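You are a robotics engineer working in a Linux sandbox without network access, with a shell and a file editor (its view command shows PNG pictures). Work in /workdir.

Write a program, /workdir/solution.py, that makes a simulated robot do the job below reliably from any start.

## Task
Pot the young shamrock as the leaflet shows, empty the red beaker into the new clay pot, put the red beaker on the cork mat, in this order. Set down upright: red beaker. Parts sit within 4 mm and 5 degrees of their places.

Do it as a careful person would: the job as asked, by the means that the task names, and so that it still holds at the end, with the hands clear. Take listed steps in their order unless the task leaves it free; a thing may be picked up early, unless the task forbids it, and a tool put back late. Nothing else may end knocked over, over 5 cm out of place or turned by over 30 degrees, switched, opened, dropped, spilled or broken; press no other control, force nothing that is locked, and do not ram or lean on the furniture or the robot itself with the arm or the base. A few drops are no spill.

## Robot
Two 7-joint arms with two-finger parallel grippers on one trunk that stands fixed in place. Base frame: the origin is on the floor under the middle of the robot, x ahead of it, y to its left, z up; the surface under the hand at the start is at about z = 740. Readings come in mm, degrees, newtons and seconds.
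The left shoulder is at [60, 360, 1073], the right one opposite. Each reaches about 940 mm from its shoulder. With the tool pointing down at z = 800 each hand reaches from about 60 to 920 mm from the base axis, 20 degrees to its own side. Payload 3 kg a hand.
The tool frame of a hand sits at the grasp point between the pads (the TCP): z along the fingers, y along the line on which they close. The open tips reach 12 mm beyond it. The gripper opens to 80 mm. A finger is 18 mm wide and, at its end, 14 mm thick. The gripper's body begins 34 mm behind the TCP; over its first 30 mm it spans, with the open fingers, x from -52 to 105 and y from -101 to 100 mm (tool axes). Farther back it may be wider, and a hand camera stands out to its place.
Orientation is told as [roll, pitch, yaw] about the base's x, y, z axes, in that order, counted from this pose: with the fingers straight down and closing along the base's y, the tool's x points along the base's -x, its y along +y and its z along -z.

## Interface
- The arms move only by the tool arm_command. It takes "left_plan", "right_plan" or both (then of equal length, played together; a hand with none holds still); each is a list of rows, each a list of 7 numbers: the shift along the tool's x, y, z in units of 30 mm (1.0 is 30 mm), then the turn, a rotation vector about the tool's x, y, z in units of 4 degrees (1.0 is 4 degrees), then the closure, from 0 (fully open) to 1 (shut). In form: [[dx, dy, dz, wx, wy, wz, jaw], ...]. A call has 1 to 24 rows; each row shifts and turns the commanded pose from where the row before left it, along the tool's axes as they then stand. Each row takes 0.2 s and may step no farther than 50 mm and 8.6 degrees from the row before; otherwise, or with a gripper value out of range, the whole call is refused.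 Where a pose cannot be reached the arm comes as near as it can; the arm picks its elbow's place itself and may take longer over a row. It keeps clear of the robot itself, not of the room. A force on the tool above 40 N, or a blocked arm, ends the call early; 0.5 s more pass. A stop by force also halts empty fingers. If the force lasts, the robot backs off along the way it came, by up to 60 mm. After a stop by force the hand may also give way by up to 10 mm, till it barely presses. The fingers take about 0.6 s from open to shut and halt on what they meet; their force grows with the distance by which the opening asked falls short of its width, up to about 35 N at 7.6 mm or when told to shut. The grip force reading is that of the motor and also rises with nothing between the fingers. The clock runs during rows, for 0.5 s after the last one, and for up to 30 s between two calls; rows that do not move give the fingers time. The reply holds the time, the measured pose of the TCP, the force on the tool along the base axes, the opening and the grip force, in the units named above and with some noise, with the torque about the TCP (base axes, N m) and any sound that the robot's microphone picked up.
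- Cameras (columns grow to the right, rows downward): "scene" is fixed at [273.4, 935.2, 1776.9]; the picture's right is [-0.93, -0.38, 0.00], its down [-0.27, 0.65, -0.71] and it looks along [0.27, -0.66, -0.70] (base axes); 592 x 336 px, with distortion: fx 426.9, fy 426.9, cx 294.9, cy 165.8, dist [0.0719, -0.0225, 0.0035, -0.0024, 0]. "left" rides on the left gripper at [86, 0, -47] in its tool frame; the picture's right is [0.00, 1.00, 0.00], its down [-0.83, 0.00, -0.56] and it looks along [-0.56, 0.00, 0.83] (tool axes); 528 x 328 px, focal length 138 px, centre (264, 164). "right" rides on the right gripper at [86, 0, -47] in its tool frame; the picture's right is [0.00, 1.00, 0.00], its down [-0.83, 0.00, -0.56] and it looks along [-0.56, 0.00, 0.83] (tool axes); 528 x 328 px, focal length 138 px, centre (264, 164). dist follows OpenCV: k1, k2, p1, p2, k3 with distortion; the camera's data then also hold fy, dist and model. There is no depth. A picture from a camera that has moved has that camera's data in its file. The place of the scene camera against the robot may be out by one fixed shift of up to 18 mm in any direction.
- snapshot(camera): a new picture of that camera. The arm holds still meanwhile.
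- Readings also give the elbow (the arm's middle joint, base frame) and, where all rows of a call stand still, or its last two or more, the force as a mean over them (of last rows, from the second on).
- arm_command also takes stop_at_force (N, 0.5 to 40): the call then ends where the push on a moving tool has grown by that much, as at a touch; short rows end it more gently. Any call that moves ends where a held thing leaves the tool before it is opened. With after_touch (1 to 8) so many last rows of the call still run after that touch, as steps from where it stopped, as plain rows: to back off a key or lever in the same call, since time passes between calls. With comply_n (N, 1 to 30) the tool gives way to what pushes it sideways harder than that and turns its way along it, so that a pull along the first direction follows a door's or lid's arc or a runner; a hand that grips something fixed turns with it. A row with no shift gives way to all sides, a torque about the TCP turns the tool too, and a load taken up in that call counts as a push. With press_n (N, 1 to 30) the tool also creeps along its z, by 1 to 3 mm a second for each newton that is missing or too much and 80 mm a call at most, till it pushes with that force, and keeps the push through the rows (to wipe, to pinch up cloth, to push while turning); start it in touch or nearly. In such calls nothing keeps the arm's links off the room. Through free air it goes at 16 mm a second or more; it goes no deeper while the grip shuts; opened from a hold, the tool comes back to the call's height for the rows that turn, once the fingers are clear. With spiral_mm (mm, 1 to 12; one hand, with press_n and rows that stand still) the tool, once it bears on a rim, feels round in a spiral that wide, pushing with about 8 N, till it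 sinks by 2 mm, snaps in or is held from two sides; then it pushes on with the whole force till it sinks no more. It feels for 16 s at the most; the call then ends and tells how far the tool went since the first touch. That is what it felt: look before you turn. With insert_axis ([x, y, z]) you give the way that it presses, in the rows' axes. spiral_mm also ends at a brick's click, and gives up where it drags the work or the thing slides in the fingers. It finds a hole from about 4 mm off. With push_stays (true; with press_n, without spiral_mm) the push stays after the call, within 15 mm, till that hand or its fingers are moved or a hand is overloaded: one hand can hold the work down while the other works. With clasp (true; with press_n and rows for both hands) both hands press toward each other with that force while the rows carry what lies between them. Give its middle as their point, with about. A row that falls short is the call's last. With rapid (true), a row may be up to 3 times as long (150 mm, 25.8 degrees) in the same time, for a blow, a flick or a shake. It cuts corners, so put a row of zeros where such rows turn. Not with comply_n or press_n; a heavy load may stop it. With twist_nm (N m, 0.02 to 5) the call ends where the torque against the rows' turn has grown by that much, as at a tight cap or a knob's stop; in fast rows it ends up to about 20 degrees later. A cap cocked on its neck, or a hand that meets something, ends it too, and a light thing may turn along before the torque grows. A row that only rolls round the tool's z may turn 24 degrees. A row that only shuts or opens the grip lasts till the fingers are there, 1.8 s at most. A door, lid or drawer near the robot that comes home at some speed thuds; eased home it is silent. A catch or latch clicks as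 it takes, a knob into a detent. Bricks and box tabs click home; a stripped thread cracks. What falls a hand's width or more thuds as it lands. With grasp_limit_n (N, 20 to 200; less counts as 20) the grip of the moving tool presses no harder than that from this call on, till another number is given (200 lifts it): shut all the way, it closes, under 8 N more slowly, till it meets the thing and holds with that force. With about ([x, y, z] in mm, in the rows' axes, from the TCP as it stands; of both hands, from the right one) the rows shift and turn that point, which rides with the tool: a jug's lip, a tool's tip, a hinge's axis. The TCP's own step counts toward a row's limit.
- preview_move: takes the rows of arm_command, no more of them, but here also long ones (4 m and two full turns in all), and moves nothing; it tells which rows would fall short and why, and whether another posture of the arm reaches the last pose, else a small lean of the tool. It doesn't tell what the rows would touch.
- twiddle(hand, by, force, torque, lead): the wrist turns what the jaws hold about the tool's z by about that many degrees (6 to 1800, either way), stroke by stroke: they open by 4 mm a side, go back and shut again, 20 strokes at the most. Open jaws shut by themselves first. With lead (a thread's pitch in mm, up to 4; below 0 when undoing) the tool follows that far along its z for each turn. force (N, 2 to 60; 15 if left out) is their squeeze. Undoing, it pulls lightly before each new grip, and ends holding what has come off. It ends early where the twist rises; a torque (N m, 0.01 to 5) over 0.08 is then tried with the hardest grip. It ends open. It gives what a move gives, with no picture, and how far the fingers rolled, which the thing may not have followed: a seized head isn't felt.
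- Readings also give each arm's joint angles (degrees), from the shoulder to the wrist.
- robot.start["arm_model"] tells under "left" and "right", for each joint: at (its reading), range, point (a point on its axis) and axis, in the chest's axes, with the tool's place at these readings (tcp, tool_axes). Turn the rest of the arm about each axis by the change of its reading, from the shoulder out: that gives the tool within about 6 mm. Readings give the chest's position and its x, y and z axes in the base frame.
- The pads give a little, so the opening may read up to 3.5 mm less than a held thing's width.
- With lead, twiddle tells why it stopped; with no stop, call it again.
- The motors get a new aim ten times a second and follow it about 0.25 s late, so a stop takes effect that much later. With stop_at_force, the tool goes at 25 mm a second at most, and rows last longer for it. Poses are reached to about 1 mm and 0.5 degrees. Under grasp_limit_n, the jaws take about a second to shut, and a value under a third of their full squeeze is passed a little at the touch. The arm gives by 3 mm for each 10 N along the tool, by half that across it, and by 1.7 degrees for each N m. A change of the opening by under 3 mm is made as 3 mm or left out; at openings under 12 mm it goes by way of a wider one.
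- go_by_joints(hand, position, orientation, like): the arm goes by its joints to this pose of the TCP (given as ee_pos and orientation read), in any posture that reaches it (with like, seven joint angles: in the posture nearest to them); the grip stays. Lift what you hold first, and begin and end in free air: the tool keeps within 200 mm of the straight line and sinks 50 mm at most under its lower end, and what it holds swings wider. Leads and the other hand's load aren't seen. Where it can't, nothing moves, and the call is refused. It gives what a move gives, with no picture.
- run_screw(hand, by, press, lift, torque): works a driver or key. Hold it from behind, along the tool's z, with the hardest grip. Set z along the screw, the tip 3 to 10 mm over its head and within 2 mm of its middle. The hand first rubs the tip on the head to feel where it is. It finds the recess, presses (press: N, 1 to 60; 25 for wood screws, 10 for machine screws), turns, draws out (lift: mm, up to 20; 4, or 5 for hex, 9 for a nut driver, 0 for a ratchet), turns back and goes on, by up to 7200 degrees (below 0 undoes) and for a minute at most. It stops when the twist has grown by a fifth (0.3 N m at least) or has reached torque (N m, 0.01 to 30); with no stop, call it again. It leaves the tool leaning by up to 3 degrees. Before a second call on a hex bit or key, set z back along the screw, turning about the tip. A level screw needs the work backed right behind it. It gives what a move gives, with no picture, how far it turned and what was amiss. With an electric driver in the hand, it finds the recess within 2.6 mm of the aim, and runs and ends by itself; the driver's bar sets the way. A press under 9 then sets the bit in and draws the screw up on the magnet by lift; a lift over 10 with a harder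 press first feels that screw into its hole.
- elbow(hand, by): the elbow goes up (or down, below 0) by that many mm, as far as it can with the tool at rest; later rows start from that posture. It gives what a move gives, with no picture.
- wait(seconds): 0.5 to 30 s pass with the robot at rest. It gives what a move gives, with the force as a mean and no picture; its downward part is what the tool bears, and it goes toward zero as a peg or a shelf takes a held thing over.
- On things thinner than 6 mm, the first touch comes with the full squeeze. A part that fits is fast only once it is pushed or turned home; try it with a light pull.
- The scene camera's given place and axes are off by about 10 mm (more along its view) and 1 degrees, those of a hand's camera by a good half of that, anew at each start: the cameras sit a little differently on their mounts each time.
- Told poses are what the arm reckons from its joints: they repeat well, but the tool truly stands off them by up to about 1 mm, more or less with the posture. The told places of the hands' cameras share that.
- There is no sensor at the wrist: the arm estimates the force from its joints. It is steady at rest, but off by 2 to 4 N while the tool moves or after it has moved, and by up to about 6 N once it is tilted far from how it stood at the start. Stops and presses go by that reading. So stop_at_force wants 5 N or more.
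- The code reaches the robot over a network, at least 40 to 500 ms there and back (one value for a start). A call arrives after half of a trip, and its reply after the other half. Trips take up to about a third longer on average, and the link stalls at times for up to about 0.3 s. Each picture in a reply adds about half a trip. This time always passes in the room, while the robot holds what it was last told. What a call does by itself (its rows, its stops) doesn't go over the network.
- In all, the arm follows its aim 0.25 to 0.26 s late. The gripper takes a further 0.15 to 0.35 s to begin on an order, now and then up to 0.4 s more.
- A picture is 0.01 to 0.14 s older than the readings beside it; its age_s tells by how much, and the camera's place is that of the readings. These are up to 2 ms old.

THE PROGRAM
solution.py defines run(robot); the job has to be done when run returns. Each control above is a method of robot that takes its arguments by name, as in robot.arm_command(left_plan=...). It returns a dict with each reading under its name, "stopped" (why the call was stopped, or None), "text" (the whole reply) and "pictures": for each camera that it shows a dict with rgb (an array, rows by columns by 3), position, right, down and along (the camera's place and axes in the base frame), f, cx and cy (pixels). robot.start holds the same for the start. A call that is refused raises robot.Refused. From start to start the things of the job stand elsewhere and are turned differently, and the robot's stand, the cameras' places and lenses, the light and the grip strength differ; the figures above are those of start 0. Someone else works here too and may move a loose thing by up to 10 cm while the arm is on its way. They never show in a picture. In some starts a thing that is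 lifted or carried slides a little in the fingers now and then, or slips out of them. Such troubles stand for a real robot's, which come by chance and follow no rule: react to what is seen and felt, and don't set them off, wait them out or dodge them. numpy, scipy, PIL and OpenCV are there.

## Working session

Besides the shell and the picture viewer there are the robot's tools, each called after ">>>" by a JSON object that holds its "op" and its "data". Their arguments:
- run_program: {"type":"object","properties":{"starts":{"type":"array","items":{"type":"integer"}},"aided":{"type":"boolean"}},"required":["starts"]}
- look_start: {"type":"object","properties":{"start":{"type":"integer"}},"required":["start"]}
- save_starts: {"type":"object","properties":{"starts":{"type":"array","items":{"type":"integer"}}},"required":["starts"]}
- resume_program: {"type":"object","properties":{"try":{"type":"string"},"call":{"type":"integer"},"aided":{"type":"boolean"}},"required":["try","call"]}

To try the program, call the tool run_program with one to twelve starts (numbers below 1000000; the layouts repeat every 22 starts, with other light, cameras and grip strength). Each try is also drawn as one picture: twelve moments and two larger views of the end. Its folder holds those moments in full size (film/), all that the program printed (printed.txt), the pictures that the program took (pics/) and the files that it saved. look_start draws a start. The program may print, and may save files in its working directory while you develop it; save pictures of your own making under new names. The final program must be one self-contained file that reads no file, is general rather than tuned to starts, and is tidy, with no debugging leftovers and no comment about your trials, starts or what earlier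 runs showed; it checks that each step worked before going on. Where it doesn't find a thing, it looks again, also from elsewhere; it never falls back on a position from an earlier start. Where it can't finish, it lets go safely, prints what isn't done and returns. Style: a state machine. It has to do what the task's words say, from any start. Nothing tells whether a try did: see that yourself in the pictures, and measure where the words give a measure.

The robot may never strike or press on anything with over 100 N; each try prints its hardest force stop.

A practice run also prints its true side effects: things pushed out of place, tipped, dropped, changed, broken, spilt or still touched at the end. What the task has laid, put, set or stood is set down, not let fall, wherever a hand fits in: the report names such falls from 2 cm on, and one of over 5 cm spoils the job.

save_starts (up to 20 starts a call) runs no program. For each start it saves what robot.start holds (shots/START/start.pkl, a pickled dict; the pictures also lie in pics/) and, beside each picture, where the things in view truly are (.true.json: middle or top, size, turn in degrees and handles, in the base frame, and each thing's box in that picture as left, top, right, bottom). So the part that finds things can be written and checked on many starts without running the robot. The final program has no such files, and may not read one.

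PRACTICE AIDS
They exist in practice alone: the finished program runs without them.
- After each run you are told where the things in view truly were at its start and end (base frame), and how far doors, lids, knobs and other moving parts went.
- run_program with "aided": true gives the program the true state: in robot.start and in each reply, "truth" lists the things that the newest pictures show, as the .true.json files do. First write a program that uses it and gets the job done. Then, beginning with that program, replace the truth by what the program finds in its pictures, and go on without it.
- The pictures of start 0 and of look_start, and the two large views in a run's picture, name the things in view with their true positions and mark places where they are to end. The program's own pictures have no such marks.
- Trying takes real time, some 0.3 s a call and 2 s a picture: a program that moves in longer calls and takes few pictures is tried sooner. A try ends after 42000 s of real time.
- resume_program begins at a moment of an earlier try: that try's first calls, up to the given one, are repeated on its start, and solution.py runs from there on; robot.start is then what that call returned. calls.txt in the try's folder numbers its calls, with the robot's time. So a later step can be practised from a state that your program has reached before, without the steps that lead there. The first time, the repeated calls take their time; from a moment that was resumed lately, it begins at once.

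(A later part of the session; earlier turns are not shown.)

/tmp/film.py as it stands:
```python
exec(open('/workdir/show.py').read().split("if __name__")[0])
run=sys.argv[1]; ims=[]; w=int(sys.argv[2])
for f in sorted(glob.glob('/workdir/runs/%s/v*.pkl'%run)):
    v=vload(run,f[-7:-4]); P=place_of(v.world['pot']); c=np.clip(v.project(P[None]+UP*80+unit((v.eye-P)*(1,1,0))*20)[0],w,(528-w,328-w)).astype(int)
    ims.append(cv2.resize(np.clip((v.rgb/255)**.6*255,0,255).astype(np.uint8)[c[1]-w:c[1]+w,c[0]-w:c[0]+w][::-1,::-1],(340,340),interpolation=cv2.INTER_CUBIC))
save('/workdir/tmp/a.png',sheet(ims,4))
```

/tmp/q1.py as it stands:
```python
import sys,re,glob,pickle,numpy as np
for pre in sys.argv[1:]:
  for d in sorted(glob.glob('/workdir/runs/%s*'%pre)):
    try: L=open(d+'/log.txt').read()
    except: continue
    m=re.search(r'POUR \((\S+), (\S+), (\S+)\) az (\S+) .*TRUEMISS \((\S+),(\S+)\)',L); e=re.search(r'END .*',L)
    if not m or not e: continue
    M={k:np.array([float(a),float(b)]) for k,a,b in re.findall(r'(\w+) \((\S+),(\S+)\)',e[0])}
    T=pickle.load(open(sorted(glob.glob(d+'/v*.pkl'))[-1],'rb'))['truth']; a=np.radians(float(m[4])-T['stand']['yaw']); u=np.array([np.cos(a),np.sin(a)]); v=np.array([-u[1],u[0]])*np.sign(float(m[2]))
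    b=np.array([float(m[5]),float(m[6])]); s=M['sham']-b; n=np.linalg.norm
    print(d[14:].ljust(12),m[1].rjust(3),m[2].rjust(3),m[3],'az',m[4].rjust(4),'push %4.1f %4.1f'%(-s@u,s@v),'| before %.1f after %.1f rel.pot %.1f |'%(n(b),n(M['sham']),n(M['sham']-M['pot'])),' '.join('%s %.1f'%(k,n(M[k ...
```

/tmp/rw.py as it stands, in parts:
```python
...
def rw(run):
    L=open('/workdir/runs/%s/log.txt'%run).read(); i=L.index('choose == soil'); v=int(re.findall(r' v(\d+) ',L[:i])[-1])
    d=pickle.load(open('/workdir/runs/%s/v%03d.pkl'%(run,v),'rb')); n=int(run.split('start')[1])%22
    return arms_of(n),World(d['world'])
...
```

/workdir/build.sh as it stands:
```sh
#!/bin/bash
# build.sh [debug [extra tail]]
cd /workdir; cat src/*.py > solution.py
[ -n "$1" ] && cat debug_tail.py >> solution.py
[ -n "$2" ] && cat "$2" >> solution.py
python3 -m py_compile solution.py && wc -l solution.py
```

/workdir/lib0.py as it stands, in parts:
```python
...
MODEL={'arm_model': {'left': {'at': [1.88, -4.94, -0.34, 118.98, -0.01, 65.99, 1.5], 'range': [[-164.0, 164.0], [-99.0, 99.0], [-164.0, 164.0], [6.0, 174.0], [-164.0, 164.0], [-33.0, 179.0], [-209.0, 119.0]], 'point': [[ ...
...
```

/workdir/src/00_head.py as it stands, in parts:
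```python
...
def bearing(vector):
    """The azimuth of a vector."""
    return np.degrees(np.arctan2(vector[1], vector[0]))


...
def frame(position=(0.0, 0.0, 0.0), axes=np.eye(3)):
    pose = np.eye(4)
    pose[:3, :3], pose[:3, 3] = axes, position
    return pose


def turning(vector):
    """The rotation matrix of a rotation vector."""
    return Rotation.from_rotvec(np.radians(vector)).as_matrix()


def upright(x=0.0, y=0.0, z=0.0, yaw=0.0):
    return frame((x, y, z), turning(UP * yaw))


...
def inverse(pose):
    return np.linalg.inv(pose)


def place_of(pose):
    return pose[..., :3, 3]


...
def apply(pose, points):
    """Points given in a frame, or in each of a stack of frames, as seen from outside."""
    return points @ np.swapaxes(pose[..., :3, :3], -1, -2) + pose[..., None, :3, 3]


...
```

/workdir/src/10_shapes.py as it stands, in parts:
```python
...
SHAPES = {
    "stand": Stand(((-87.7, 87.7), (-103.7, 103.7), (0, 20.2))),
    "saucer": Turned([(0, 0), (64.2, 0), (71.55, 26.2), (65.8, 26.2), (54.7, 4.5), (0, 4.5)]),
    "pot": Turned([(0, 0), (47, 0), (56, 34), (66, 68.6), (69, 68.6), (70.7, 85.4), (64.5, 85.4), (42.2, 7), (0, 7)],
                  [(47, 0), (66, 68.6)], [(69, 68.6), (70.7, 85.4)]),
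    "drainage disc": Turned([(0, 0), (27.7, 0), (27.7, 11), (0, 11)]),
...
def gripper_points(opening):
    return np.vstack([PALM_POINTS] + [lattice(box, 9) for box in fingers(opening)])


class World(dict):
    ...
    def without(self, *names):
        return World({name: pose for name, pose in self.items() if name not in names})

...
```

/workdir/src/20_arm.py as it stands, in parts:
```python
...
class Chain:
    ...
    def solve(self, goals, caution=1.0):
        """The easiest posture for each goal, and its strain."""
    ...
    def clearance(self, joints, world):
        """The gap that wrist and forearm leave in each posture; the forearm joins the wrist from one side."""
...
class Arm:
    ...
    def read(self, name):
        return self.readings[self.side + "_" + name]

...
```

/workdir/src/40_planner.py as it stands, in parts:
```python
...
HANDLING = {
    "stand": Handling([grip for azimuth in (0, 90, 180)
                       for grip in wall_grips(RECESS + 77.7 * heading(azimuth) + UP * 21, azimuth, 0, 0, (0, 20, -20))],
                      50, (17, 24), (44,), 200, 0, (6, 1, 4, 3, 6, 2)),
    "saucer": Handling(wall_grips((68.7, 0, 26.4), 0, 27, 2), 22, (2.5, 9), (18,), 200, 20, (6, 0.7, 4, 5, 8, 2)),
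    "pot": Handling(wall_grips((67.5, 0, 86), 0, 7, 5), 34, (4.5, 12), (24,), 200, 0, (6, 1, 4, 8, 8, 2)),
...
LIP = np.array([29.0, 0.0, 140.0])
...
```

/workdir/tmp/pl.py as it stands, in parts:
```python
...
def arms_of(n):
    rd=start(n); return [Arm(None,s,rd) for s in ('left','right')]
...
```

```bash
cd /workdir; cat runs/104_start8/log.txt | cut -c1-300;  python3 /tmp/film.py 104_start8 90
```

```text
468.8 #14 POURED d True (130, -60, 70) az 25 push 2.2 117:1,0 120:1,0 123:1,0 125:1,0 128:2,1 140:1,2
476.1 #19 END todo [] [] sauc (0.5,-1.0) z746 tilt0 pot (-0.6,-0.0) z752 tilt0 drai (0.3,3.0) z759 tilt0 coir (0.4,2.0) z771 tilt0 sham (0.4,1.0) z784 tilt0 labe (1.0,0.5) z747 tilt0 beak (-240.1,-125.3) z960 tilt1
```

View /workdir/tmp/a.png

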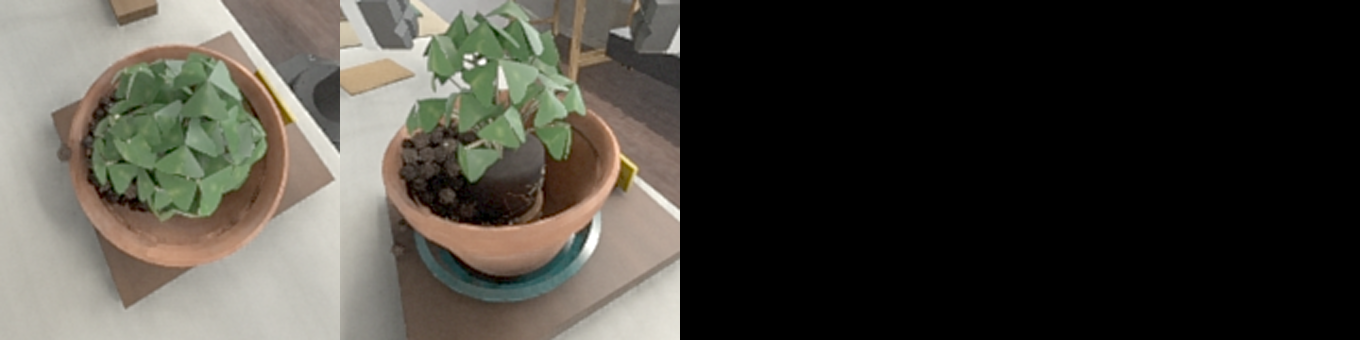

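```bash
cd /workdir; ./build.sh
```

```text
1602 solution.py
```

>>> {"op": "run_program", "data": {"starts": [300]}}

```text
start 300: the program ran to its end; ended at 578 s after 288 calls; force stops 0; side effects: none; picture: runs/105_start300/film.png
truly, at the start (base frame, mm): wooden pot stand middle [766.0, -48.0, 750.0], turned -84.0 degrees; yellow name label middle [688.0, -228.0, 769.0], turned -119.0 degrees; glazed saucer middle [612.0, 168.0, 753.0], turned -167.0 degrees; new clay pot middle [809.0, 149.0, 783.0], turned -88.0 degrees; drainage disc middle [611.0, 332.0, 746.0], turned 127.0 degrees; coir disc middle [835.0, 313.0, 747.0], turned 22.0 degrees; young shamrock middle [822.0, -199.0, 763.0], turned 78.0 degrees; red beaker middle [800.0, -322.0, 810.0], turned 32.0 degrees; cork mat top [642.0, -393.0, 745.0], turned -178.0 degrees; cork mat middle [642.0, -393.0, 743.0], turned -178.0 degrees; third young leaf tuft middle [810.0, -222.0, 838.0], turned to 0.0 degrees (shut -45.0, open 60.0); second young leaf tuft middle [795.0, -194.0, 834.0], turned to 0.0 degrees (shut -45.0, open 60.0); little label block middle [688.0, -228.0, 750.0], turned -119.0 degrees
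truly, at the end (base frame, mm): wooden pot stand middle [766.0, -48.0, 750.0], turned -84.0 degrees; yellow name label middle [679.0, -58.0, 769.0], turned -84.0 degrees; glazed saucer middle [781.0, -47.0, 759.0], turned 170.0 degrees; new clay pot middle [781.0, -46.0, 795.0], turned -99.0 degrees; drainage disc middle [781.0, -46.0, 765.0], turned -27.0 degrees; coir disc middle [778.0, -43.0, 777.0], turned -7.0 degrees; young shamrock middle [781.0, -43.0, 807.0], turned 82.0 degrees; red beaker middle [642.0, -393.0, 816.0], turned 3.0 degrees; cork mat top [642.0, -393.0, 745.0], turned -178.0 degrees; cork mat middle [642.0, -393.0, 743.0], turned -178.0 degrees
truly, parts that move: third young leaf tuft turns from -45 (shut) to 60 (open) degrees: 0 at the start, -0.7 to 0.1 on the way, -0 at the end; second young leaf tuft turns from -45 (shut) to 60 (open) degrees: 0 at the start, -21.5 to 0 on the way, -0.5 at the end; first young leaf tuft turns from -45 (shut) to 60 (open) degrees: 0 at the start, 0 to 0 on the way, 0 at the end; fifth young leaf tuft turns from -45 (shut) to 60 (open) degrees: 0 at the start, 0 to 0 on the way, -0 at the end; fourth young leaf tuft turns from -45 (shut) to 60 (open) degrees: 0 at the start, -12.3 to 0 on the way, -0.5 at the end
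coir disc: 5 mm off its place
```

```bash
cd /workdir; python3 /tmp/q1.py 085 087 095; grep -h "REL drai\|REL coir" runs/085*/log.txt runs/087*/log.txt runs/095*/log.txt | cut -c1-90 | sort -k4,4 | awk '{$1="";$2="";print}' ; cat /tmp/xt.sh; cat /tmp/x_t.py; cat /tmp/s7.py
```

```text
085_start10  120 -60 60 az  -91 push  5.0  2.0 | before 3.5 after 7.2 rel.pot 7.1 | sauc 0.3 pot 1.8 drai 4.8 coir 3.4 labe 0.5 beak 6.3
085_start11  120 -60 60 az  -92 push  1.0  0.0 | before 0.4 after 1.3 rel.pot 1.4 | sauc 0.8 pot 1.3 drai 3.4 coir 2.5 labe 0.3 beak 1.0
085_start6   135 -60 60 az   -4 push  1.0  0.1 | before 3.0 after 2.4 rel.pot 0.0 | sauc 2.4 pot 2.4 drai 3.3 coir 3.0 labe 0.6 beak 2.0
085_start7   210 -60 60 az  -99 push  1.0  0.2 | before 2.0 after 1.3 rel.pot 2.8 | sauc 2.7 pot 2.9 drai 2.7 coir 1.2 labe 0.9 beak 1.0
085_start9    60 -60 60 az   18 push  1.9 -0.7 | before 0.4 after 1.6 rel.pot 1.0 | sauc 1.1 pot 0.6 drai 1.2 coir 1.9 labe 1.1 beak 1.0
087_start10  120 -60 60 az  -90 push  1.0 -0.1 | before 2.0 after 1.2 rel.pot 1.0 | sauc 0.3 pot 0.8 drai 0.9 coir 1.2 labe 1.9 beak 2.2
087_start12  270 -60 60 az  -90 push  1.0 -1.0 | before 2.0 after 1.7 rel.pot 2.1 | sauc 1.0 pot 1.0 drai 1.8 coir 1.0 labe 1.2 beak 2.2
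087_start13   45 -60 60 az  -99 push  1.2 -0.8 | before 2.6 after 4.0 rel.pot 1.4 | sauc 1.3 pot 2.6 drai 3.2 coir 2.5 labe 0.6 beak 0.0
087_start14    0  60 60 az   84 push  1.0 -0.1 | before 2.2 after 2.7 rel.pot 1.0 | sauc 1.7 pot 2.0 drai 3.7 coir 2.9 labe 0.1 beak 7.2
087_start15  120 -60 60 az  -84 push  2.9 -1.3 | before 3.2 after 3.0 rel.pot 2.3 | sauc 1.9 pot 1.1 drai 0.5 coir 3.2 labe 0.9 beak 1.4
087_start8   135 -60 60 az   30 push  1.4  0.4 | before 3.4 after 3.2 rel.pot 3.7 | sauc 1.1 pot 0.6 drai 2.0 coir 2.5 labe 1.1 beak 2.2
095_start220 270 -60 80 az  -95 push  2.0 -0.9 | before 1.1 after 1.5 rel.pot 1.0 | sauc 1.1 pot 0.4 drai 2.0 coir 1.1 labe 1.2 beak 2.0
095_start221 255 -60 80 az  -83 push  2.0 -0.2 | before 2.1 after 4.0 rel.pot 2.3 | sauc 1.0 pot 1.9 drai 1.9 coir 2.1 labe 1.1 beak 1.0
095_start223 150 -60 80 az  -88 push  1.0 -1.0 | before 0.7 after 2.0 rel.pot 2.2 | sauc 1.2 pot 1.2 drai 1.0 coir 1.2 labe 0.7 beak 0.0
095_start236 135 -60 80 az  -93 push  5.0  0.2 | before 0.7 after 5.7 rel.pot 5.0 | sauc 0.3 pot 0.7 drai 2.0 coir 3.3 labe 1.8 beak 2.0
095_start239 165 -60 80 az  -80 push  2.0 -0.4 | before 0.6 after 2.1 rel.pot 2.2 | sauc 1.1 pot 1.6 drai 1.7 coir 3.7 labe 0.4 beak 1.0
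095_start241 345 -60 80 az  -99 push  0.1 -1.0 | before 2.0 after 1.0 rel.pot 0.0 | sauc 1.0 pot 1.0 drai 2.0 coir 0.7 labe 0.7 beak 0.0
  REL coir g1 o53.7 t9 0.1 -0.8 -1.0 > -0.3 0.5 -16.0
  REL coir g15 o53.2 t11 -0.7 0.6 0.0 > -0.1 1.4 -32.0
  REL coir g10 o53.5 t0 3.0 -1.0 1.0 > 3.0 -1.0 1.0
  REL coir g5 o53.6 t11 0.2 -0.4 0.0 > 2.0 -1.2 -18.0
  REL coir g0 o53.6 t0 0.3 -1.0 1.0 > 0.0 0.0 1.0
  REL coir g9 o53.6 t9 1.7 -0.0 -1.0 > 3.2 -1.8 -22.0
  REL coir g1 o53.2 t0 -0.9 -0.5 1.0 > 0.0 0.0 1.0
  REL coir g0 o53.6 t9 3.6 -3.2 -1.0 > 5.6 -2.3 -18.0
  REL coir g15 o53.6 t11 2.3 1.8 -1.0 > 5.4 1.3 -32.0
  REL coir g11 o53.3 t0 0.9 0.5 1.0 > 0.9 0.5 1.0
  REL coir g1 o53.3 t0 0.0 0.0 1.0 > 0.0 0.0 1.0
  REL coir g15 o53.7 t11 0.2 0.3 0.0 > 5.1 1.2 -38.0
  REL coir g1 o53.4 t9 0.8 0.3 0.0 > 1.8 0.1 -16.0
  REL coir g1 o53.7 t0 0.7 -0.7 1.0 > 0.7 -0.7 1.0
  REL coir g1 o53.6 t9 -0.2 -1.2 0.0 > -1.2 -1.2 -16.0
  REL coir g1 o53.3 t11 1.2 -0.2 0.0 > 1.4 -1.2 -16.0
  REL coir g1 o53.2 t0 0.9 -0.5 1.0 > 0.9 -0.5 1.0
  REL coir g8 o53.2 t9 1.9 0.8 2.0 > 3.9 0.5 -22.0
  REL coir g0 o53.2 t0 -1.2 0.7 1.0 > -1.5 1.7 1.0
  REL coir g5 o53.3 t9 1.9 0.2 0.0 > 3.1 -0.6 -20.0
  REL coir g1 o53.2 t9 1.9 -0.2 0.0 > 3.9 -0.5 -16.0
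  REL coir g5 o53.6 t9 0.3 1.0 0.0 > -0.5 -0.2 -18.0
  REL coir g1 o53.2 t9 1.9 0.6 1.0 > 2.9 0.5 -16.0
  REL coir g7 o52.9 t0 -0.7 1.2 1.0 > -0.7 1.2 1.0
  REL coir g1 o53.9 t0 0.7 0.7 1.0 > 0.7 0.7 1.0
  REL coir g1 o53.3 t9 1.6 -0.2 0.0 > 0.5 0.8 -16.0
  REL coir g5 o53.6 t9 1.5 0.8 1.0 > 1.5 0.8 -18.0
  REL drai g0 o53.6 t11 1.3 -1.3 0.5 > 1.3 -1.3 -29.5
  REL drai g0 o53.6 t9 1.8 -1.2 -0.5 > 2.6 -1.7 -29.5
  REL drai g1 o53.7 t9 -0.2 -1.2 -1.5 > 0.8 -1.0 -29.5
  REL drai g1 o53.5 t9 -1.7 0.2 -0.5 > -3.9 -0.2 -29.5
  REL drai g15 o53.5 t11 -1.2 1.0 -0.5 > -3.4 1.3 -45.5
  REL drai g1 o53.3 t0 -1.0 0.3 0.5 > -1.0 0.3 0.5
  REL drai g1 o53.8 t11 1.7 0.5 -0.5 > 1.7 0.5 -29.5
  REL drai g1 o53.5 t0 -0.3 -1.0 0.5 > -0.3 -1.0 0.5
  REL drai g5 o53.6 t11 0.0 0.4 -0.5 > -2.9 0.9 -31.5
  REL drai g1 o53.6 t0 -0.7 0.7 0.5 > 0.0 0.0 0.5
  REL drai g7 o54.0 t9 -0.0 -1.9 0.5 > -1.0 -1.8 -35.5
  REL drai g15 o52.7 t11 -0.4 1.6 -4.5 > -3.5 2.1 -45.5
  REL drai g8 o53.3 t9 1.0 -1.5 -1.5 > -1.2 -1.6 -35.5
  REL drai g1 o53.2 t0 1.4 1.4 0.5 > 2.1 0.7 0.5
  REL drai g0 o53.7 t11 2.1 -0.3 -0.5 > -1.1 -0.6 -29.5
  REL drai g5 o53.6 t10 -0.2 -0.6 0.5 > -2.2 -1.0 -31.5
  REL drai g1 o52.8 t9 0.5 -0.1 -0.5 > -1.4 0.1 -23.5
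  REL drai g1 o53.4 t9 0.5 0.6 -0.5 > -0.7 2.5 -29.5
  REL drai g5 o54.0 t9 0.5 1.0 -0.5 > 0.3 2.0 -29.5
  REL drai g1 o53.6 t9 0.9 -0.8 1.5 > -1.4 -0.7 -29.5
  REL drai g1 o53.3 t0 0.9 -0.5 0.5 > 0.9 -0.5 0.5
  REL drai g1 o52.9 t0 -1.4 -0.4 0.5 > -1.4 -0.4 0.5
  REL drai g1 o53.8 t9 0.1 -0.2 0.5 > 1.1 -0.1 -29.5
  REL drai g5 o53.6 t9 0.5 0.4 0.5 > 1.8 -0.2 -31.5
#!/bin/bash
cd /workdir; (cat src/*.py /tmp/model.py /tmp/x_t.py; echo "$1") > solution.py; python3 -m py_compile solution.py
import os as _os
def run(robot):
    rd,arms=mk(robot); rng=np.random.default_rng(SEED); f=open('log.txt','w'); t0=_os.times().elapsed
    def T(k=NAME):
        t=[t for t in rd['truth'] if t['name']==k][0]; T.tilt=t['tilt']; T.yaw=t['yaw']; return np.array(t['centre'],float)
    arm=arms[0]
    tool=frame((600,300,1050),leaning(0,0)); arm.swing(tool,arm.chain.solve(tool[None])[0][0]); robot.snapshot(camera='left'); rd.update(robot.wait(seconds=.5))
    A=T(); B=T('glazed saucer'); spots=[(A*(1,1,0)+UP*740),(B*(1,1,0)+UP*745)]; where=0; half=6+.5*(NAME[0]=="c")
    tool=frame(spots[0]+UP*200,leaning(0,0)); arm.follow([tool]); arm.set_jaws(70)
    for k in range(N):
        b=T(); off=rng.normal(0,.8,3)*(1,1,0); V=VARS[k%len(VARS)]; L=V.get('lean',0); depth=V.get('depth',4); az=rng.uniform(-15,15)
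        if BASE: spots[1]=T(BASE)*(1,1,0)+UP*752; T()
        if T.tilt>3 or k and np.linalg.norm((b-spots[1])[:2])>24: print('lost',b,T.tilt); break
        tool=backed(frame((b[0],b[1],spots[where][2]+2*half-depth),leaning(az,L)),10)@frame(off)
        arm.follow([shifted(tool,UP*15),tool] if k==0 else [tool],step=20); arm.set_jaws(0,grasp_limit_n=20)
        P=arm.pose; c=T(); where=1; aim=spots[where]+UP*(half+V.get('H',H))+rng.uniform(-.5,.5,3)+rng.normal(0,1.5,3)*(1,1,0)*bool(BASE)
        R=P[:3,:3]@turning((0,V.get('pitch',0)+rng.normal(0,JIT),0)); R=turning(heading(az)*(V.get('roll',0)+rng.normal(0,JIT)))@R
        end=frame(aim,R)@inverse(frame(c,P[:3,:3]))@P
        arm.follow([shifted(P,UP*70),shifted(end,UP*50),end] if k==0 else [shifted(P,UP*V.get('H',H)*.6),end],step=20,turn=8)
        a=T(); o=arm.opening; tl=T.tilt
        for x in V.get('rel',(57,62)): arm.set_jaws(x)
        b=T(); arm.closure=1-70/80
        m=T(BASE)-spots[1] if BASE else np.zeros(3)
        print(k%len(VARS),'%.1f %.1f %.1f'%((a-spots[1])@heading(az),m@heading(az),m@heading(az+90)),o,tl,'%.1f %.1f %.1f'%((b-a)@heading(az),(b-a)@heading(az+90),(b-a)[2]),file=f,flush=True)
        if _os.times().elapsed-t0>LIMIT: break
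NAME='drainage disc'; SEED=4; N=1000; H=28; LIMIT=280; JIT=.3; BASE=None
import sys,glob,numpy as np
for p in sys.argv[1:]:
  fs=sorted(glob.glob('/workdir/runs/%s*/log.txt'%p)); ns={}; exec(open(fs[0].replace('log.txt','solution.py')).read().strip().split('\n')[-1],ns)
  A=[np.loadtxt(f,ndmin=2) for f in fs]
  for k,V in enumerate(ns['VARS']):
    Bs=[a[a[:,0]==k] for a in A if len(a)]; B=np.vstack(Bs); d=B[:,6:8]; r=np.hypot(*(d-np.median(d,0)).T)
    print(' '.join('%s=%s'%x for x in V.items()),'n',len(B),'t%.0f'%B[:,5].mean(),'med %.1f %.1f sd %.1f %.1f'%(*np.median(d,0),*d.std(0)),'>2.5:%d max %.1f'%((r>2.5).sum(),r.max()),'|',' '.join('%.1f,%.1f'%tuple(b[:,6:8].mean(0)) for b in Bs if len(b)) if len(Bs)>1 else '')
```

```bash
cd /workdir; cat /tmp/st1.py; python3 /tmp/st1.py 095 087 085; cat /tmp/e6.py; sed -n '/== drainage/,/== shamrock/p' runs/095_start239/log.txt | cut -c1-150
```

```text
import re,glob,sys,numpy as np,collections
R=collections.defaultdict(list)
for f in sum([sorted(glob.glob('/workdir/runs/%s*/log.txt'%p)) for p in sys.argv[1:]],[]):
    step=None; state=''
    for l in open(f):
        m=re.search(r'choose == ([\w ]+): ([\w ]+?) (left|right)',l)
        if m: step,name=m[1],m[2]; state='pick' ; aside='ASIDE' in l; continue
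        if 'grasp open' in l: state='carry'
        if 'set_down' in l and 'check' in l: state='check'
        m=re.search(r'(confirm|examine) v\d+ ([\w ]+?) True (?:s?([\d.]+)\S*) e\(([-\d.]+),([-\d.]+),([-\d.]+)',l)
        if m and step: R[(m[1][:4],state,m[2],name if m[2]!=name else '')].append([float(m[k]) for k in (4,5,3)])
        m=re.search(r'weigh_up v\d+ True o\S+ priore\(([-\d.]+),([-\d.]+).*? s([\d.]+)/\d+ e\(([-\d.]+),([-\d.]+)',l)
        if m and state=='carry': R[('held',state,name,'')].append([float(m[k]) for k in ((4,5,3) if float(m[3])>.55 else (1,2,3))])
        m=re.search(r'REL (\w+) g\d+ o\S+ t\d+ (\S+) (\S+) \S+ > (\S+) (\S+)',l)
        if m and not aside: R[('rel0','',name,'')].append([float(m[2]),float(m[3]),0]); R[('shift','',name,'')].append([float(m[4])-float(m[2]),float(m[5])-float(m[3]),0])
for k in sorted(R):
    a=np.array(R[k]); d=np.hypot(a[:,0],a[:,1])
    if len(a)>2: print('%-50s n%3d mean %5.1f %5.1f rms %.1f %.1f max %.1f sup %.2f/%.2f'%(' '.join(k),len(a),*a[:,:2].mean(0),*np.sqrt((a[:,:2]**2).mean(0)),d.max(),np.median(a[:,2]),a[:,2].min()))
conf carry pot coir disc                           n 20 mean  -0.2   0.1 rms 0.6 0.9 max 2.1 sup 0.99/0.90
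conf carry pot drainage disc                       n 24 mean  -0.3  -0.2 rms 0.9 0.8 max 1.9 sup 0.99/0.90
conf carry pot shamrock                            n 28 mean  -0.2  -0.1 rms 0.7 0.9 max 2.1 sup 0.98/0.85
conf carry saucer pot                              n 20 mean  -0.3   0.4 rms 0.7 0.8 max 1.9 sup 1.00/1.00
conf carry stand coir disc                         n  7 mean  -0.0   0.7 rms 0.6 1.1 max 1.7 sup 1.00/0.98
conf carry stand drainage disc                     n  9 mean  -0.2   0.4 rms 0.6 0.7 max 1.5 sup 1.00/0.97
conf carry stand label                             n 18 mean  -0.2  -0.1 rms 0.7 0.6 max 1.7 sup 1.00/0.94
conf carry stand pot                               n  7 mean  -0.1   0.8 rms 0.5 0.9 max 1.4 sup 0.99/0.98
conf carry stand saucer                            n 23 mean  -0.1  -0.1 rms 0.6 0.7 max 2.0 sup 1.00/0.91
conf carry stand shamrock                          n 13 mean  -0.1   0.6 rms 0.6 0.8 max 2.0 sup 1.00/0.93
conf check mat beaker                              n 17 mean   0.5  -0.4 rms 0.8 0.8 max 2.0 sup 0.96/0.87
conf check stand coir disc                         n 17 mean  -0.0  -0.1 rms 0.6 0.9 max 2.5 sup 1.00/0.97
conf check stand drainage disc                     n 18 mean  -0.0  -0.3 rms 0.6 0.9 max 2.5 sup 0.99/0.95
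conf check stand label                             n 17 mean   0.1   0.2 rms 0.9 0.6 max 1.7 sup 1.00/0.98
conf check stand pot                               n 18 mean   0.1  -0.0 rms 0.5 0.7 max 1.8 sup 0.99/0.96
conf check stand saucer                            n 18 mean   0.2  -0.2 rms 0.9 0.8 max 2.4 sup 1.00/0.99
conf check stand shamrock                          n 19 mean   0.4  -0.3 rms 1.0 1.0 max 2.9 sup 1.00/0.97
conf pick beaker                                   n216 mean  -0.3  -0.2 rms 0.7 0.7 max 2.9 sup 0.94/0.00
conf pick coir disc                                n 86 mean   0.3  -0.2 rms 0.7 0.7 max 2.0 sup 1.00/0.92
conf pick drainage disc                            n 75 mean   0.6  -0.2 rms 1.4 1.1 max 5.1 sup 0.88/0.53
conf pick label                                    n 51 mean   0.2  -0.2 rms 0.7 0.5 max 1.5 sup 1.00/0.76
conf pick pot                                      n 54 mean  -0.1  -0.0 rms 0.5 0.7 max 1.9 sup 0.94/0.79
conf pick saucer                                   n 60 mean   0.6  -0.4 rms 0.8 0.8 max 2.1 sup 0.97/0.80
conf pick shamrock                                 n 77 mean  -0.0  -0.2 rms 0.5 0.8 max 2.4 sup 0.94/0.65
conf pick stand                                    n  6 mean  -0.4  -0.8 rms 0.5 1.0 max 1.6 sup 1.00/0.94
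exam check beaker                                  n 27 mean   0.3  -0.2 rms 0.5 0.7 max 2.2 sup 0.85/0.67
exam check coir disc                               n 27 mean   0.0  -0.2 rms 0.5 0.8 max 2.2 sup 1.00/0.88
exam check drainage disc                           n 24 mean  -0.0  -0.4 rms 0.6 0.9 max 2.2 sup 0.85/0.69
exam check label                                   n 17 mean  -0.1   0.2 rms 0.9 0.8 max 2.6 sup 0.98/0.96
exam check pot                                     n 18 mean  -0.7   0.2 rms 1.0 0.8 max 2.2 sup 0.93/0.77
exam check saucer                                  n 18 mean   0.3  -0.1 rms 0.8 0.7 max 2.0 sup 1.00/1.00
exam check shamrock                                n 20 mean  -0.4  -0.4 rms 0.9 1.2 max 2.4 sup 0.96/0.92
held carry beaker                                  n 64 mean   0.3  -0.2 rms 0.8 0.8 max 2.7 sup 0.92/0.00
held carry coir disc                               n 36 mean   0.3  -0.0 rms 0.9 0.9 max 2.5 sup 0.99/0.89
held carry drainage disc                           n 31 mean  -0.5  -0.1 rms 1.0 0.8 max 2.6 sup 0.97/0.57
held carry label                                   n 18 mean   0.3  -0.2 rms 0.8 0.7 max 2.0 sup 0.92/0.67
held carry pot                                     n 20 mean  -0.3   0.2 rms 0.8 0.7 max 2.4 sup 0.92/0.68
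held carry saucer                                  n 23 mean  -0.1   0.1 rms 0.5 0.8 max 1.6 sup 0.92/0.84
held carry shamrock                                n 29 mean   0.3  -0.1 rms 1.0 0.9 max 3.4 sup 0.88/0.59
rel0  beaker                                       n 18 mean  -0.6  -0.1 rms 1.0 0.9 max 2.6 sup 0.00/0.00
rel0  coir disc                                    n 17 mean   1.2   0.0 rms 1.6 1.1 max 4.8 sup 0.00/0.00
rel0  drainage disc                                n 18 mean   0.4  -0.2 rms 1.0 1.0 max 2.2 sup 0.00/0.00
rel0  label                                        n 17 mean  -0.3   0.1 rms 0.9 0.5 max 2.0 sup 0.00/0.00
rel0  pot                                          n 18 mean  -0.4   0.1 rms 0.9 1.0 max 2.8 sup 0.00/0.00
rel0  saucer                                       n 18 mean  -0.1  -0.1 rms 0.7 0.8 max 2.2 sup 0.00/0.00
rel0  shamrock                                     n 19 mean   0.1   0.4 rms 1.3 1.5 max 5.0 sup 0.00/0.00
shift  beaker                                      n 18 mean  -1.0   0.3 rms 1.9 1.4 max 6.7 sup 0.00/0.00
shift  coir disc                                   n 17 mean   1.1  -0.1 rms 1.8 0.9 max 5.0 sup 0.00/0.00
shift  drainage disc                               n 18 mean  -1.1   0.1 rms 1.9 0.6 max 3.2 sup 0.00/0.00
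shift  label                                       n 17 mean   0.0   0.0 rms 0.0 0.0 max 0.0 sup 0.00/0.00
shift  pot                                         n 18 mean   0.1   0.2 rms 0.5 0.7 max 2.3 sup 0.00/0.00
shift  saucer                                      n 18 mean   0.2  -0.6 rms 0.5 0.9 max 2.3 sup 0.00/0.00
shift  shamrock                                    n 19 mean   0.0  -0.2 rms 0.6 1.1 max 3.0 sup 0.00/0.00
exec(open('/tmp/e5.py').read().split("if __name__=='__main__':\n  for r")[0])
def aims(pres=('068','081','085','087')):
    C=[]
    for p in pres:
      for d in sorted(glob.glob('/workdir/runs/%s_*'%p)):
        for m in re.finditer(r'weigh_up v(\d+) True.*\n.*confirm v\1 (\w+) True',open(d+'/log.txt').read()): C.append((d.split('/')[-1],int(m[1]),m[2]))
    return C
def err(v,n,res): return (centre(n,res.pose)-v.truth[n]['centre'])[:2]
def one(c):
    cat,r,i,n=c; v=vload(r,i); W=v.world.without(*v.load); s=measure('stand',v,W); es=err(v,'stand',s); out=[]
    if cat=='check':
        res=fit_foliage(v,W[n]) if n=='shamrock' else measure(n,v,W,RESTING); out.append(('check '+n[:4],err(v,n,res)-es,res.support))
    else:
        k=next(iter(v.load)); h=measure(k,v,v.load,HANDLING[k].play,v.load[k] if k=='shamrock' else v.tool); eh=err(v,k,h if h.support>SURE else h._replace(pose=v.load[k]))
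        if k=='shamrock' and h.support>SURE:
            t=v.truth[k]
        b=measure(n,v,W); out.append(('aim %s-%s'%(k[:4],n[:4]),eh-err(v,n,b),h.support))
        if n!='stand':
            out.append(('aim %s-stan'%k[:4],eh-es,s.count/100)); out.append(('carry %s-stan'%n[:4],err(v,n,b)-es,b.support)); out.append(('aim %s-both'%k[:4],eh-(es+err(v,n,b))/2,s.support))
    return [(a,e,x,'%s:%d'%(r.replace('start',''),i)) for a,e,x in out]
if __name__=='__main__':
    C=[('check',*c) for c in checks()]+[('aim',*c) for c in aims()]
    if sys.argv[1]!='-': exec(open(sys.argv[1]).read())
    if len(sys.argv)>2: C=[c for c in C if any(w in c[0]+':'+c[3] for w in sys.argv[2].split(','))]
    import multiprocessing as mp
    G=collections.defaultdict(list)
    for x in sum(mp.Pool(2).map(one,C,4),[]): G[x[0]].append(x)
    for k in sorted(G):
        g=G[k]; e=np.array([x[1] for x in g]); d=np.hypot(*e.T)
        print('%-16s n%3d mean %5.2f %5.2f rms %.2f %.2f = %.2f sup %.2f/%.2f'%(k,len(g),*e.mean(0),*np.sqrt((e**2).mean(0)),np.sqrt(np.mean(d**2)),np.mean([x[2] for x in g]),min(x[2] for x in g)),' '.join('%s=%.1f'%(g[j][3],d[j]) for j in np.argsort(-d)[:3]))
123.6 #69 choose == drainage disc: drainage disc left grip1 cost7  (4s cpu)
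132.7 #71 confirm v25 drainage disc True s0.92/3600 e(0.4,-0.7,-0.5) 
134.2 #73 confirm v26 drainage disc True s0.92/3600 e(0.5,-0.7,-0.5) 
135.9 #75 confirm v27 drainage disc True s0.87/3600 e(1.1,-0.8,-0.5) 
140.8 #79 weigh_up v28 True o53.5 priore(-1.5,0.4,-1.1) s0.97/117 e(-1.6,-0.2,0.1) 
140.8 #79 grasp open 53.5 -> carry intool [-0.6 -0.4 -0.7] 
147.5 #82 weigh_up v29 True o53.5 priore(-1.2,0.5,0.5 t9/9) s0.80/118 e(-2.0,0.5,1.0 t9/9) 
147.5 #82 confirm v29 stand True s0.98/148 e(-0.9,0.2,0.1 y-0) 
147.5 #82 confirm v29 pot True s0.99/176 e(-1.7,0.0,-0.8) 
148.9 #84 weigh_up v30 True o53.5 priore(-2.5,0.3,0.5 t9/9) s0.79/118 e(-2.6,0.3,0.6 t9/9) 
148.9 #84 confirm v30 stand True s1.00/147 e(-1.0,0.4,0.1 y-0) 
148.9 #84 confirm v30 pot True s1.00/176 e(-1.9,0.2,-0.8) 
158.7 #89 REL drai g1 o53.5 t9 -1.7 0.2 -0.5 > -3.9 -0.2 -29.5
158.7 #89 set_down -> check goal z789 TRUEMISS (1.5,-0.9) z759 tilt0 
169.1 #94 confirm v31 stand True s0.99/75 e(-0.8,1.1,0.1 y0) 
169.1 #94 examine v31 drainage disc True s0.84/3600 e(-0.7,1.3,-0.5) 
169.1 #94 judge drainage disc TRUEMISS (1.5,-0.9) z759 tilt0 todo 5  
169.1 #94 choose == coir disc: coir disc left grip10 cost12 ASIDE [560. 160. 740.] (24s cpu)
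202.9 #99 confirm v32 coir disc True s1.00/108 e(0.2,-0.3,-1.0) 
204.6 #101 confirm v33 coir disc True s1.00/123 e(-0.2,-0.5,-1.0) 
206.3 #103 confirm v34 coir disc True s1.00/146 e(-0.9,0.0,-1.0) 
210.9 #107 weigh_up v35 True o53.5 priore(-1.2,0.2,-0.4) s1.00/103 e(-1.4,0.2,-0.0) 
210.9 #107 grasp open 53.5 -> carry intool [-0.9 -0.4  0.1] 
219.0 #110 weigh_up v36 True o53.5 priore(1.7,1.3,-0.4) s0.95/102 e(2.0,1.4,-0.3) 
221.0 #112 weigh_up v37 True o53.5 priore(1.7,0.9,0.3) s1.00/101 e(1.9,0.8,0.4) 
229.7 #117 REL coir g10 o53.5 t0 3.0 -1.0 1.0 > 3.0 -1.0 1.0
229.7 #117 set_down -> check goal z740 TRUEMISS (-213.4,105.6) z740 tilt0 
233.5 #119 examine v38 coir disc True s1.00/88 e(-0.5,0.7,-1.0) 
233.5 #119 judge coir disc TRUEMISS (-213.4,105.6) z740 tilt0 todo 5  
233.5 #119 choose == coir disc: coir disc left grip0 cost6  (6s cpu)
243.3 #121 confirm v39 coir disc True s0.99/118 e(0.3,1.3,-1.0) 
245.0 #123 confirm v40 coir disc True s0.92/137 e(0.7,1.3,-1.0) 
246.7 #125 confirm v41 coir disc True s0.97/158 e(1.5,1.3,-1.0) 
251.6 #129 weigh_up v42 True o53.6 priore(1.3,0.1,-0.4) s1.00/110 e(1.4,0.5,0.7) 
251.6 #129 grasp open 53.6 -> carry intool [-1.8  0.2 -0.3] 
255.5 #131 weigh_up v43 True o53.6 priore(1.2,1.1,1.4 t9/9) s0.95/110 e(2.0,1.5,1.8 t9/9) 
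255.5 #131 confirm v43 stand True s0.99/153 e(0.4,1.7,0.1 y-0) 
255.5 #131 confirm v43 pot True s0.97/176 e(0.8,1.5,-0.8) 
257.4 #133 weigh_up v44 True o53.6 priore(1.6,1.2,2.1 t9/9) s0.96/109 e(1.8,1.3,2.3 t9/9) 
257.4 #133 confirm v44 stand True s0.98/160 e(0.4,1.5,0.1 y-0) 
257.4 #133 confirm v44 pot True s0.97/174 e(0.7,1.2,-0.8) 
267.4 #138 REL coir g0 o53.6 t9 3.6 -3.2 -1.0 > 5.6 -2.3 -18.0
267.4 #138 set_down -> check goal z789 TRUEMISS (-3.5,-1.1) z771 tilt0 
276.6 #143 confirm v45 stand True s0.98/91 e(-0.1,1.5,0.1 y-0) 
276.6 #143 examine v45 coir disc True s1.00/96 e(-0.6,1.0,0.0) 
276.6 #143 judge coir disc TRUEMISS (-3.5,-1.1) z771 tilt0 todo 4 ['coir disc: 5 mm off its place'] 
276.6 #143 choose == shamrock: beaker right grip0 cost4 ASIDE [ 720. -200.  740.] (1s cpu)
```

```bash
cd /workdir; cat /tmp/rw.py /tmp/pl.py /tmp/pw5.py; python3 -c "
import lib0,numpy as np; print(lib0.MODEL['right']['range'], lib0.MODEL['left']['range'])"
```

```text
# real worlds at the first soil plan: rw(run) -> arms, world
exec(open('/tmp/pl.py').read())
import re
def rw(run):
    L=open('/workdir/runs/%s/log.txt'%run).read(); i=L.index('choose == soil'); v=int(re.findall(r' v(\d+) ',L[:i])[-1])
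    d=pickle.load(open('/workdir/runs/%s/v%03d.pkl'%(run,v),'rb')); n=int(run.split('start')[1])%22
    return arms_of(n),World(d['world'])
RUNS=['095_start220','095_start221','081_start2','095_start223','081_start4','081_start5','085_start6','085_start7','087_start8','085_start9','087_start10','085_start11','087_start12','087_start13','087_start14','087_start15','095_start236','068_start17','068_start18','095_start239','068_start20','095_start241']
import glob,sys,time,os; sys.path.insert(0,'/workdir')
for m in sorted(glob.glob('/workdir/src/*.py')): exec(open(m).read())
from tools import *
KEY={'drain':'drainage disc','coir':'coir disc','plant':'shamrock'}
def layout(n):
    W=World()
    for k,t in truth(n).items():
        if k in NAMES:
            k=KEY.get(NAMES[k],NAMES[k]); P=upright(t['centre'][0],t['centre'][1],t['foot_top_z'][0],t['yaw'])
            W[k]=P@frame((0,-96.5,0)) if k=='leaflet' else P
    W['block']=shifted(W['label'],-7*UP)
    return W
import pickle
for f in surveys():
    n=int(f.split('start')[1].split('/')[0])%22
EXTRA={}
if os.path.exists('/workdir/tmp/extra.pkl'): EXTRA=pickle.load(open('/workdir/tmp/extra.pkl','rb'))
else:
    for f in surveys():
        n=int(f.split('start')[1].split('/')[0])%22; T=true_of(pickle.load(open(f,'rb')))
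        EXTRA[n]={k:T[k] for k in ('mat','leaflet') if k in T}
    pickle.dump(EXTRA,open('/workdir/tmp/extra.pkl','wb'))
def full(n):
    W=layout(n)
    for k,t in EXTRA.get(n,{}).items():
        P=upright(t['centre'][0],t['centre'][1],740,t['yaw']); W[k]=P@frame((0,-96.5,0)) if k=='leaflet' else P
    W.setdefault('leaflet',upright(max(925,max(p[0,3]+SHAPES[k].radius*.8 for k,p in W.items() if abs(p[1,3])<250)+20),0,740,-90))
    if 'mat' not in W:
        for y in range(-380,-600,-10):
            if W.distance(np.array([[620,y,750.]]),200,table=False)[0]>90: break
        W['mat']=upright(620,y,740,0)
    return W
def arms_of(n):
    rd=start(n); return [Arm(None,s,rd) for s in ('left','right')]
def ground_of(W): return cv2.convexHull(np.vstack([apply(p,SHAPES[k].skin) for k,p in W.items()])[:,:2].astype(np.float32))
exec(open('/tmp/rw.py').read())
for r in RUNS[int(sys.argv[1])::2]:
    arms,D=rw(r); G=pourings(D); t0=time.time(); T=plan_transfer(arms,'beaker',G,D); t1=time.time()
    s='%s pot %s beaker %s '%(r,place_of(D['pot'])[:2].round(),place_of(D['beaker'])[:2].round())
    if T:
        c,q,_=assess_goals(T.arm,'beaker',G,T.grip,D); c+=posture_change(q,T.joints)
        k=next(k for k in np.argsort(c) if deliver(T.arm,T.joints,'beaker',T.start,G[k],T.grip,D)); s+='| %s %.0f %s az%.0f'%(T.arm.side[0],T.cost,POURS[k],wrapped(POURS[k][0]+yaw_of(D['shamrock'])))
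        s+=' best: '+' '.join('%d:%.0f'%(w,min(c[j] for j in range(len(c)) if POURS[j][2]==w)) for w in sorted({p[2] for p in POURS}))
    print(s,'%.0fs'%(t1-t0),flush=True)Traceback (most recent call last):
  File "<string>", line 2, in <module>
    import lib0,numpy as np; print(lib0.MODEL['right']['range'], lib0.MODEL['left']['range'])
                                   ~~~~~~~~~~^^^^^^^^^
KeyError: 'right'
```

```bash
cd /workdir; cat > /tmp/pm.py <<'E'
exec(open('/tmp/rw.py').read())
def st(A,roll,tilt,radius,height,skew=13):
    sense=np.sign(roll)
    return upright(yaw=A+180)@upright(-radius,0,height,-skew*sense)@frame(axes=turning((0,tilt,0)))@upright(*-LIP,roll)
grip=HANDLING['beaker'].grips[0].tool
riders=np.vstack([gripper_points(58),apply(inverse(grip),SHAPES['beaker'].skin)])
if __name__=='__main__':
  print(np.degrees([arms_of(0)[1].chain.low,arms_of(0)[1].chain.high]).round())
  for r in sys.argv[1:]:
    arms,D=rw(r); W=D.without('beaker'); P=frame(place_of(D['pot'])); print(r,place_of(P).round(),'label az',round(bearing(place_of(D['label']-P))))
    for arm in arms:
        print(arm.side, 'dist %.0f'%np.linalg.norm((place_of(P)-arm.chain.shoulder)[:2]))
        for roll in (-120,-105,-90,-75,-60,-45,45,60,75,90,105,120):
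            T=np.array([[P@st(A,roll,*x)@grip for x in ((115,62,97),(128,66,108))] for A in range(-180,180,10)])
            gaps=np.array([W.clearance(t,riders).min() for t in T]); q,s=arm.chain.solve(T.reshape(-1,4,4)); c=arm.chain.clearance(q,W).reshape(-1,2).min(1); s=s.reshape(-1,2).max(1)
            print('%4d '%roll+''.join('.' if not np.isfinite(s[k]) else 'g' if gaps[k]<2 else 'a' if c[k]<6 else '#' for k in range(36)),'gap %.0f'%np.median(gaps),' q5',*[int(x) for x in np.degrees(q[::2,4])[np.isfinite(s)][::3]])
E
python3 /tmp/pm.py 087_start8 095_start220 095_start221
```

```text
[[-164.  -99. -164.    6. -164.  -33. -209.]
 [ 164.   99.  164.  174.  164.  179.  119.]]
087_start8 [658. -74. 752.] label az 178
left dist 739
-120 .....gggg....................gg..... gap -3  q5 -144 -118
-105 ......gggg...................gg..... gap -2  q5 -138 -113
 -90 ......#####...................#..... gap 7  q5 -142 -110
 -75 ......######..................#..... gap 6  q5 -147 -106 52
 -60 ##.....######.................###### gap 7  q5 96 -111 -80 45 72
 -45 ####.....####..................##### gap 3  q5 74 103 -69 40 64
  45 ................####.....##########. gap 3  q5 38 76 -92 -65 -42
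  60 .................######..##########. gap 7  q5 32 101 -153 -107 -72 -47
  75 ..................#####....######### gap 6  q5 84 120 -125 -86 -58
  90 ...................#####...######### gap 7  q5 102 131 -138 -98 -68
 105 ....................ggggg...gggggggg gap -2  q5 110 140 -134 -95 -74
 120 g....................ggggg...ggggggg gap -3  q5 -86 135 -143 -105 -85
right dist 663
-120 ggggggg...ggggggg.................gg gap -3  q5 -77 -100 -141 132 110 -73
-105 gggggggg...ggggggg................gg gap -2  q5 -67 -92 -133 138 109 -63
 -90 #########..########...............## gap 7  q5 -57 -83 -124 156 120 92 -52
 -75 #########...########...............# gap 6  q5 -48 -74 -113 150 111 81
 -60 ##########...########..............# gap 7  q5 -38 -62 -98 -142 108 79 -31
 -45 ###########....#######g...........## gap 3  q5 -28 -50 -78 -113 88 67 45
  45 ####g..............########....##### gap 3  q5 68 41 -47 -72 -97 102
  60 .....................#######........ gap 7  q5 -57 -86 -120
  75 ......................#######....... gap 6  q5 -48 -99 -135
  90 .......................#######...... gap 7  q5 -85 -110 -144
 105 .......g................gggggg...... gap -2  q5 62 -112 -139
 120 .......g.................ggggg...... gap -3  q5 74 -115
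095_start220 [813. -67. 752.] label az 160
left dist 866
-120 .....gg.........................g... gap -3  q5 -148
-105 ......gg........................gg.. gap -2  q5 -143 100
 -90 ......##.........................##. gap 6  q5 -150 95
 -75 #......#.........................### gap 6  q5 101 78
 -60 #####.............................## gap 6  q5 80 111 53
 -45 #####..............................# gap 5  q5 49 78
  45 .................................... gap 5  q5
  60 ..........................#######... gap 6  q5 -121 -92 -67
  75 .......................#...#######.. gap 6  q5 123 -114 -82
  90 .......................##...######.. gap 6  q5 132 -129 -93
 105 ........................g....gggggg. gap -2  q5 142 -117 -91
 120 ........................gg....ggggg. gap -3  q5 140 -128 -103
right dist 808
-120 gggggg....ggg....................... gap -3  q5 -94 -114 154
-105 ggggggg....ggg...................... gap -2  q5 -83 -103 -141 123
 -90 .#######...####..................... gap 6  q5 -74 -102 -144 121
 -75 .########...###..................... gap 6  q5 -62 -91 -128 121
 -60 ..########...###.................... gap 6  q5 -59 -85 -119 94
 -45 ..########.....#.................... gap 5  q5 -45 -66 -87
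  45 ###......................#.....##### gap 5  q5 54 -52 82
  60 ####.....................###....#### gap 6  q5 56 49 -104 98
  75 .###......................###....... gap 6  q5 81 -104
  90 ...##.....................####...... gap 6  q5 76 -122
 105 ...gg......................ggg...... gap -2  q5 88 -131
 120 ....g.......................ggg..... gap -3  q5 99 -150
095_start221 [831. -56. 752.] label az 173
left dist 876
-120 .....gg.........................gg.. gap -3  q5 -146 113
-105 ......g..........................g.. gap -2  q5 -143
 -90 ......##.........................##. gap 5  q5 -152 94
 -75 ##.....#..........................## gap 6  q5 99 77
 -60 #####.............................## gap 6  q5 78 108 56
 -45 #####..............................# gap 4  q5 49 76
  45 .................................... gap 4  q5
  60 ...........................######... gap 7  q5 -111 -84
  75 ........................#..#######.. gap 5  q5 140 -115 -82
  90 ........................#...######.. gap 5  q5 146 -117 -85
 105 ........................g....gggggg. gap -2  q5 140 -118 -96
 120 .........................g....ggggg. gap -3  q5 148 -119
right dist 829
-120 gggggg....ggg....................... gap -3  q5 -101 -114 154
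-105 .gggggg....ggg...................... gap -2  q5 -87 -114 143
 -90 .#######...###...................... gap 5  q5 -75 -102 -142 124
 -75 ..#######...###..................... gap 6  q5 -72 -101 -142 103
 -60 ..########...##..................... gap 6  q5 -59 -83 -116 88
 -45 ...#####............................ gap 4  q5 -51 -71
  45 ##.............................##### gap 4  q5 53 85 64
  60 ###.......................##...##### gap 7  q5 44 -84 120 84
  75 ####......................###....... gap 5  q5 93 64 -130
  90 ..##.......................###...... gap 5  q5 84 -130
 105 ...gg.......................gg...... gap -2  q5 92 -142
 120 ...gg.......................ggg..... gap -3  q5 105 -139
```

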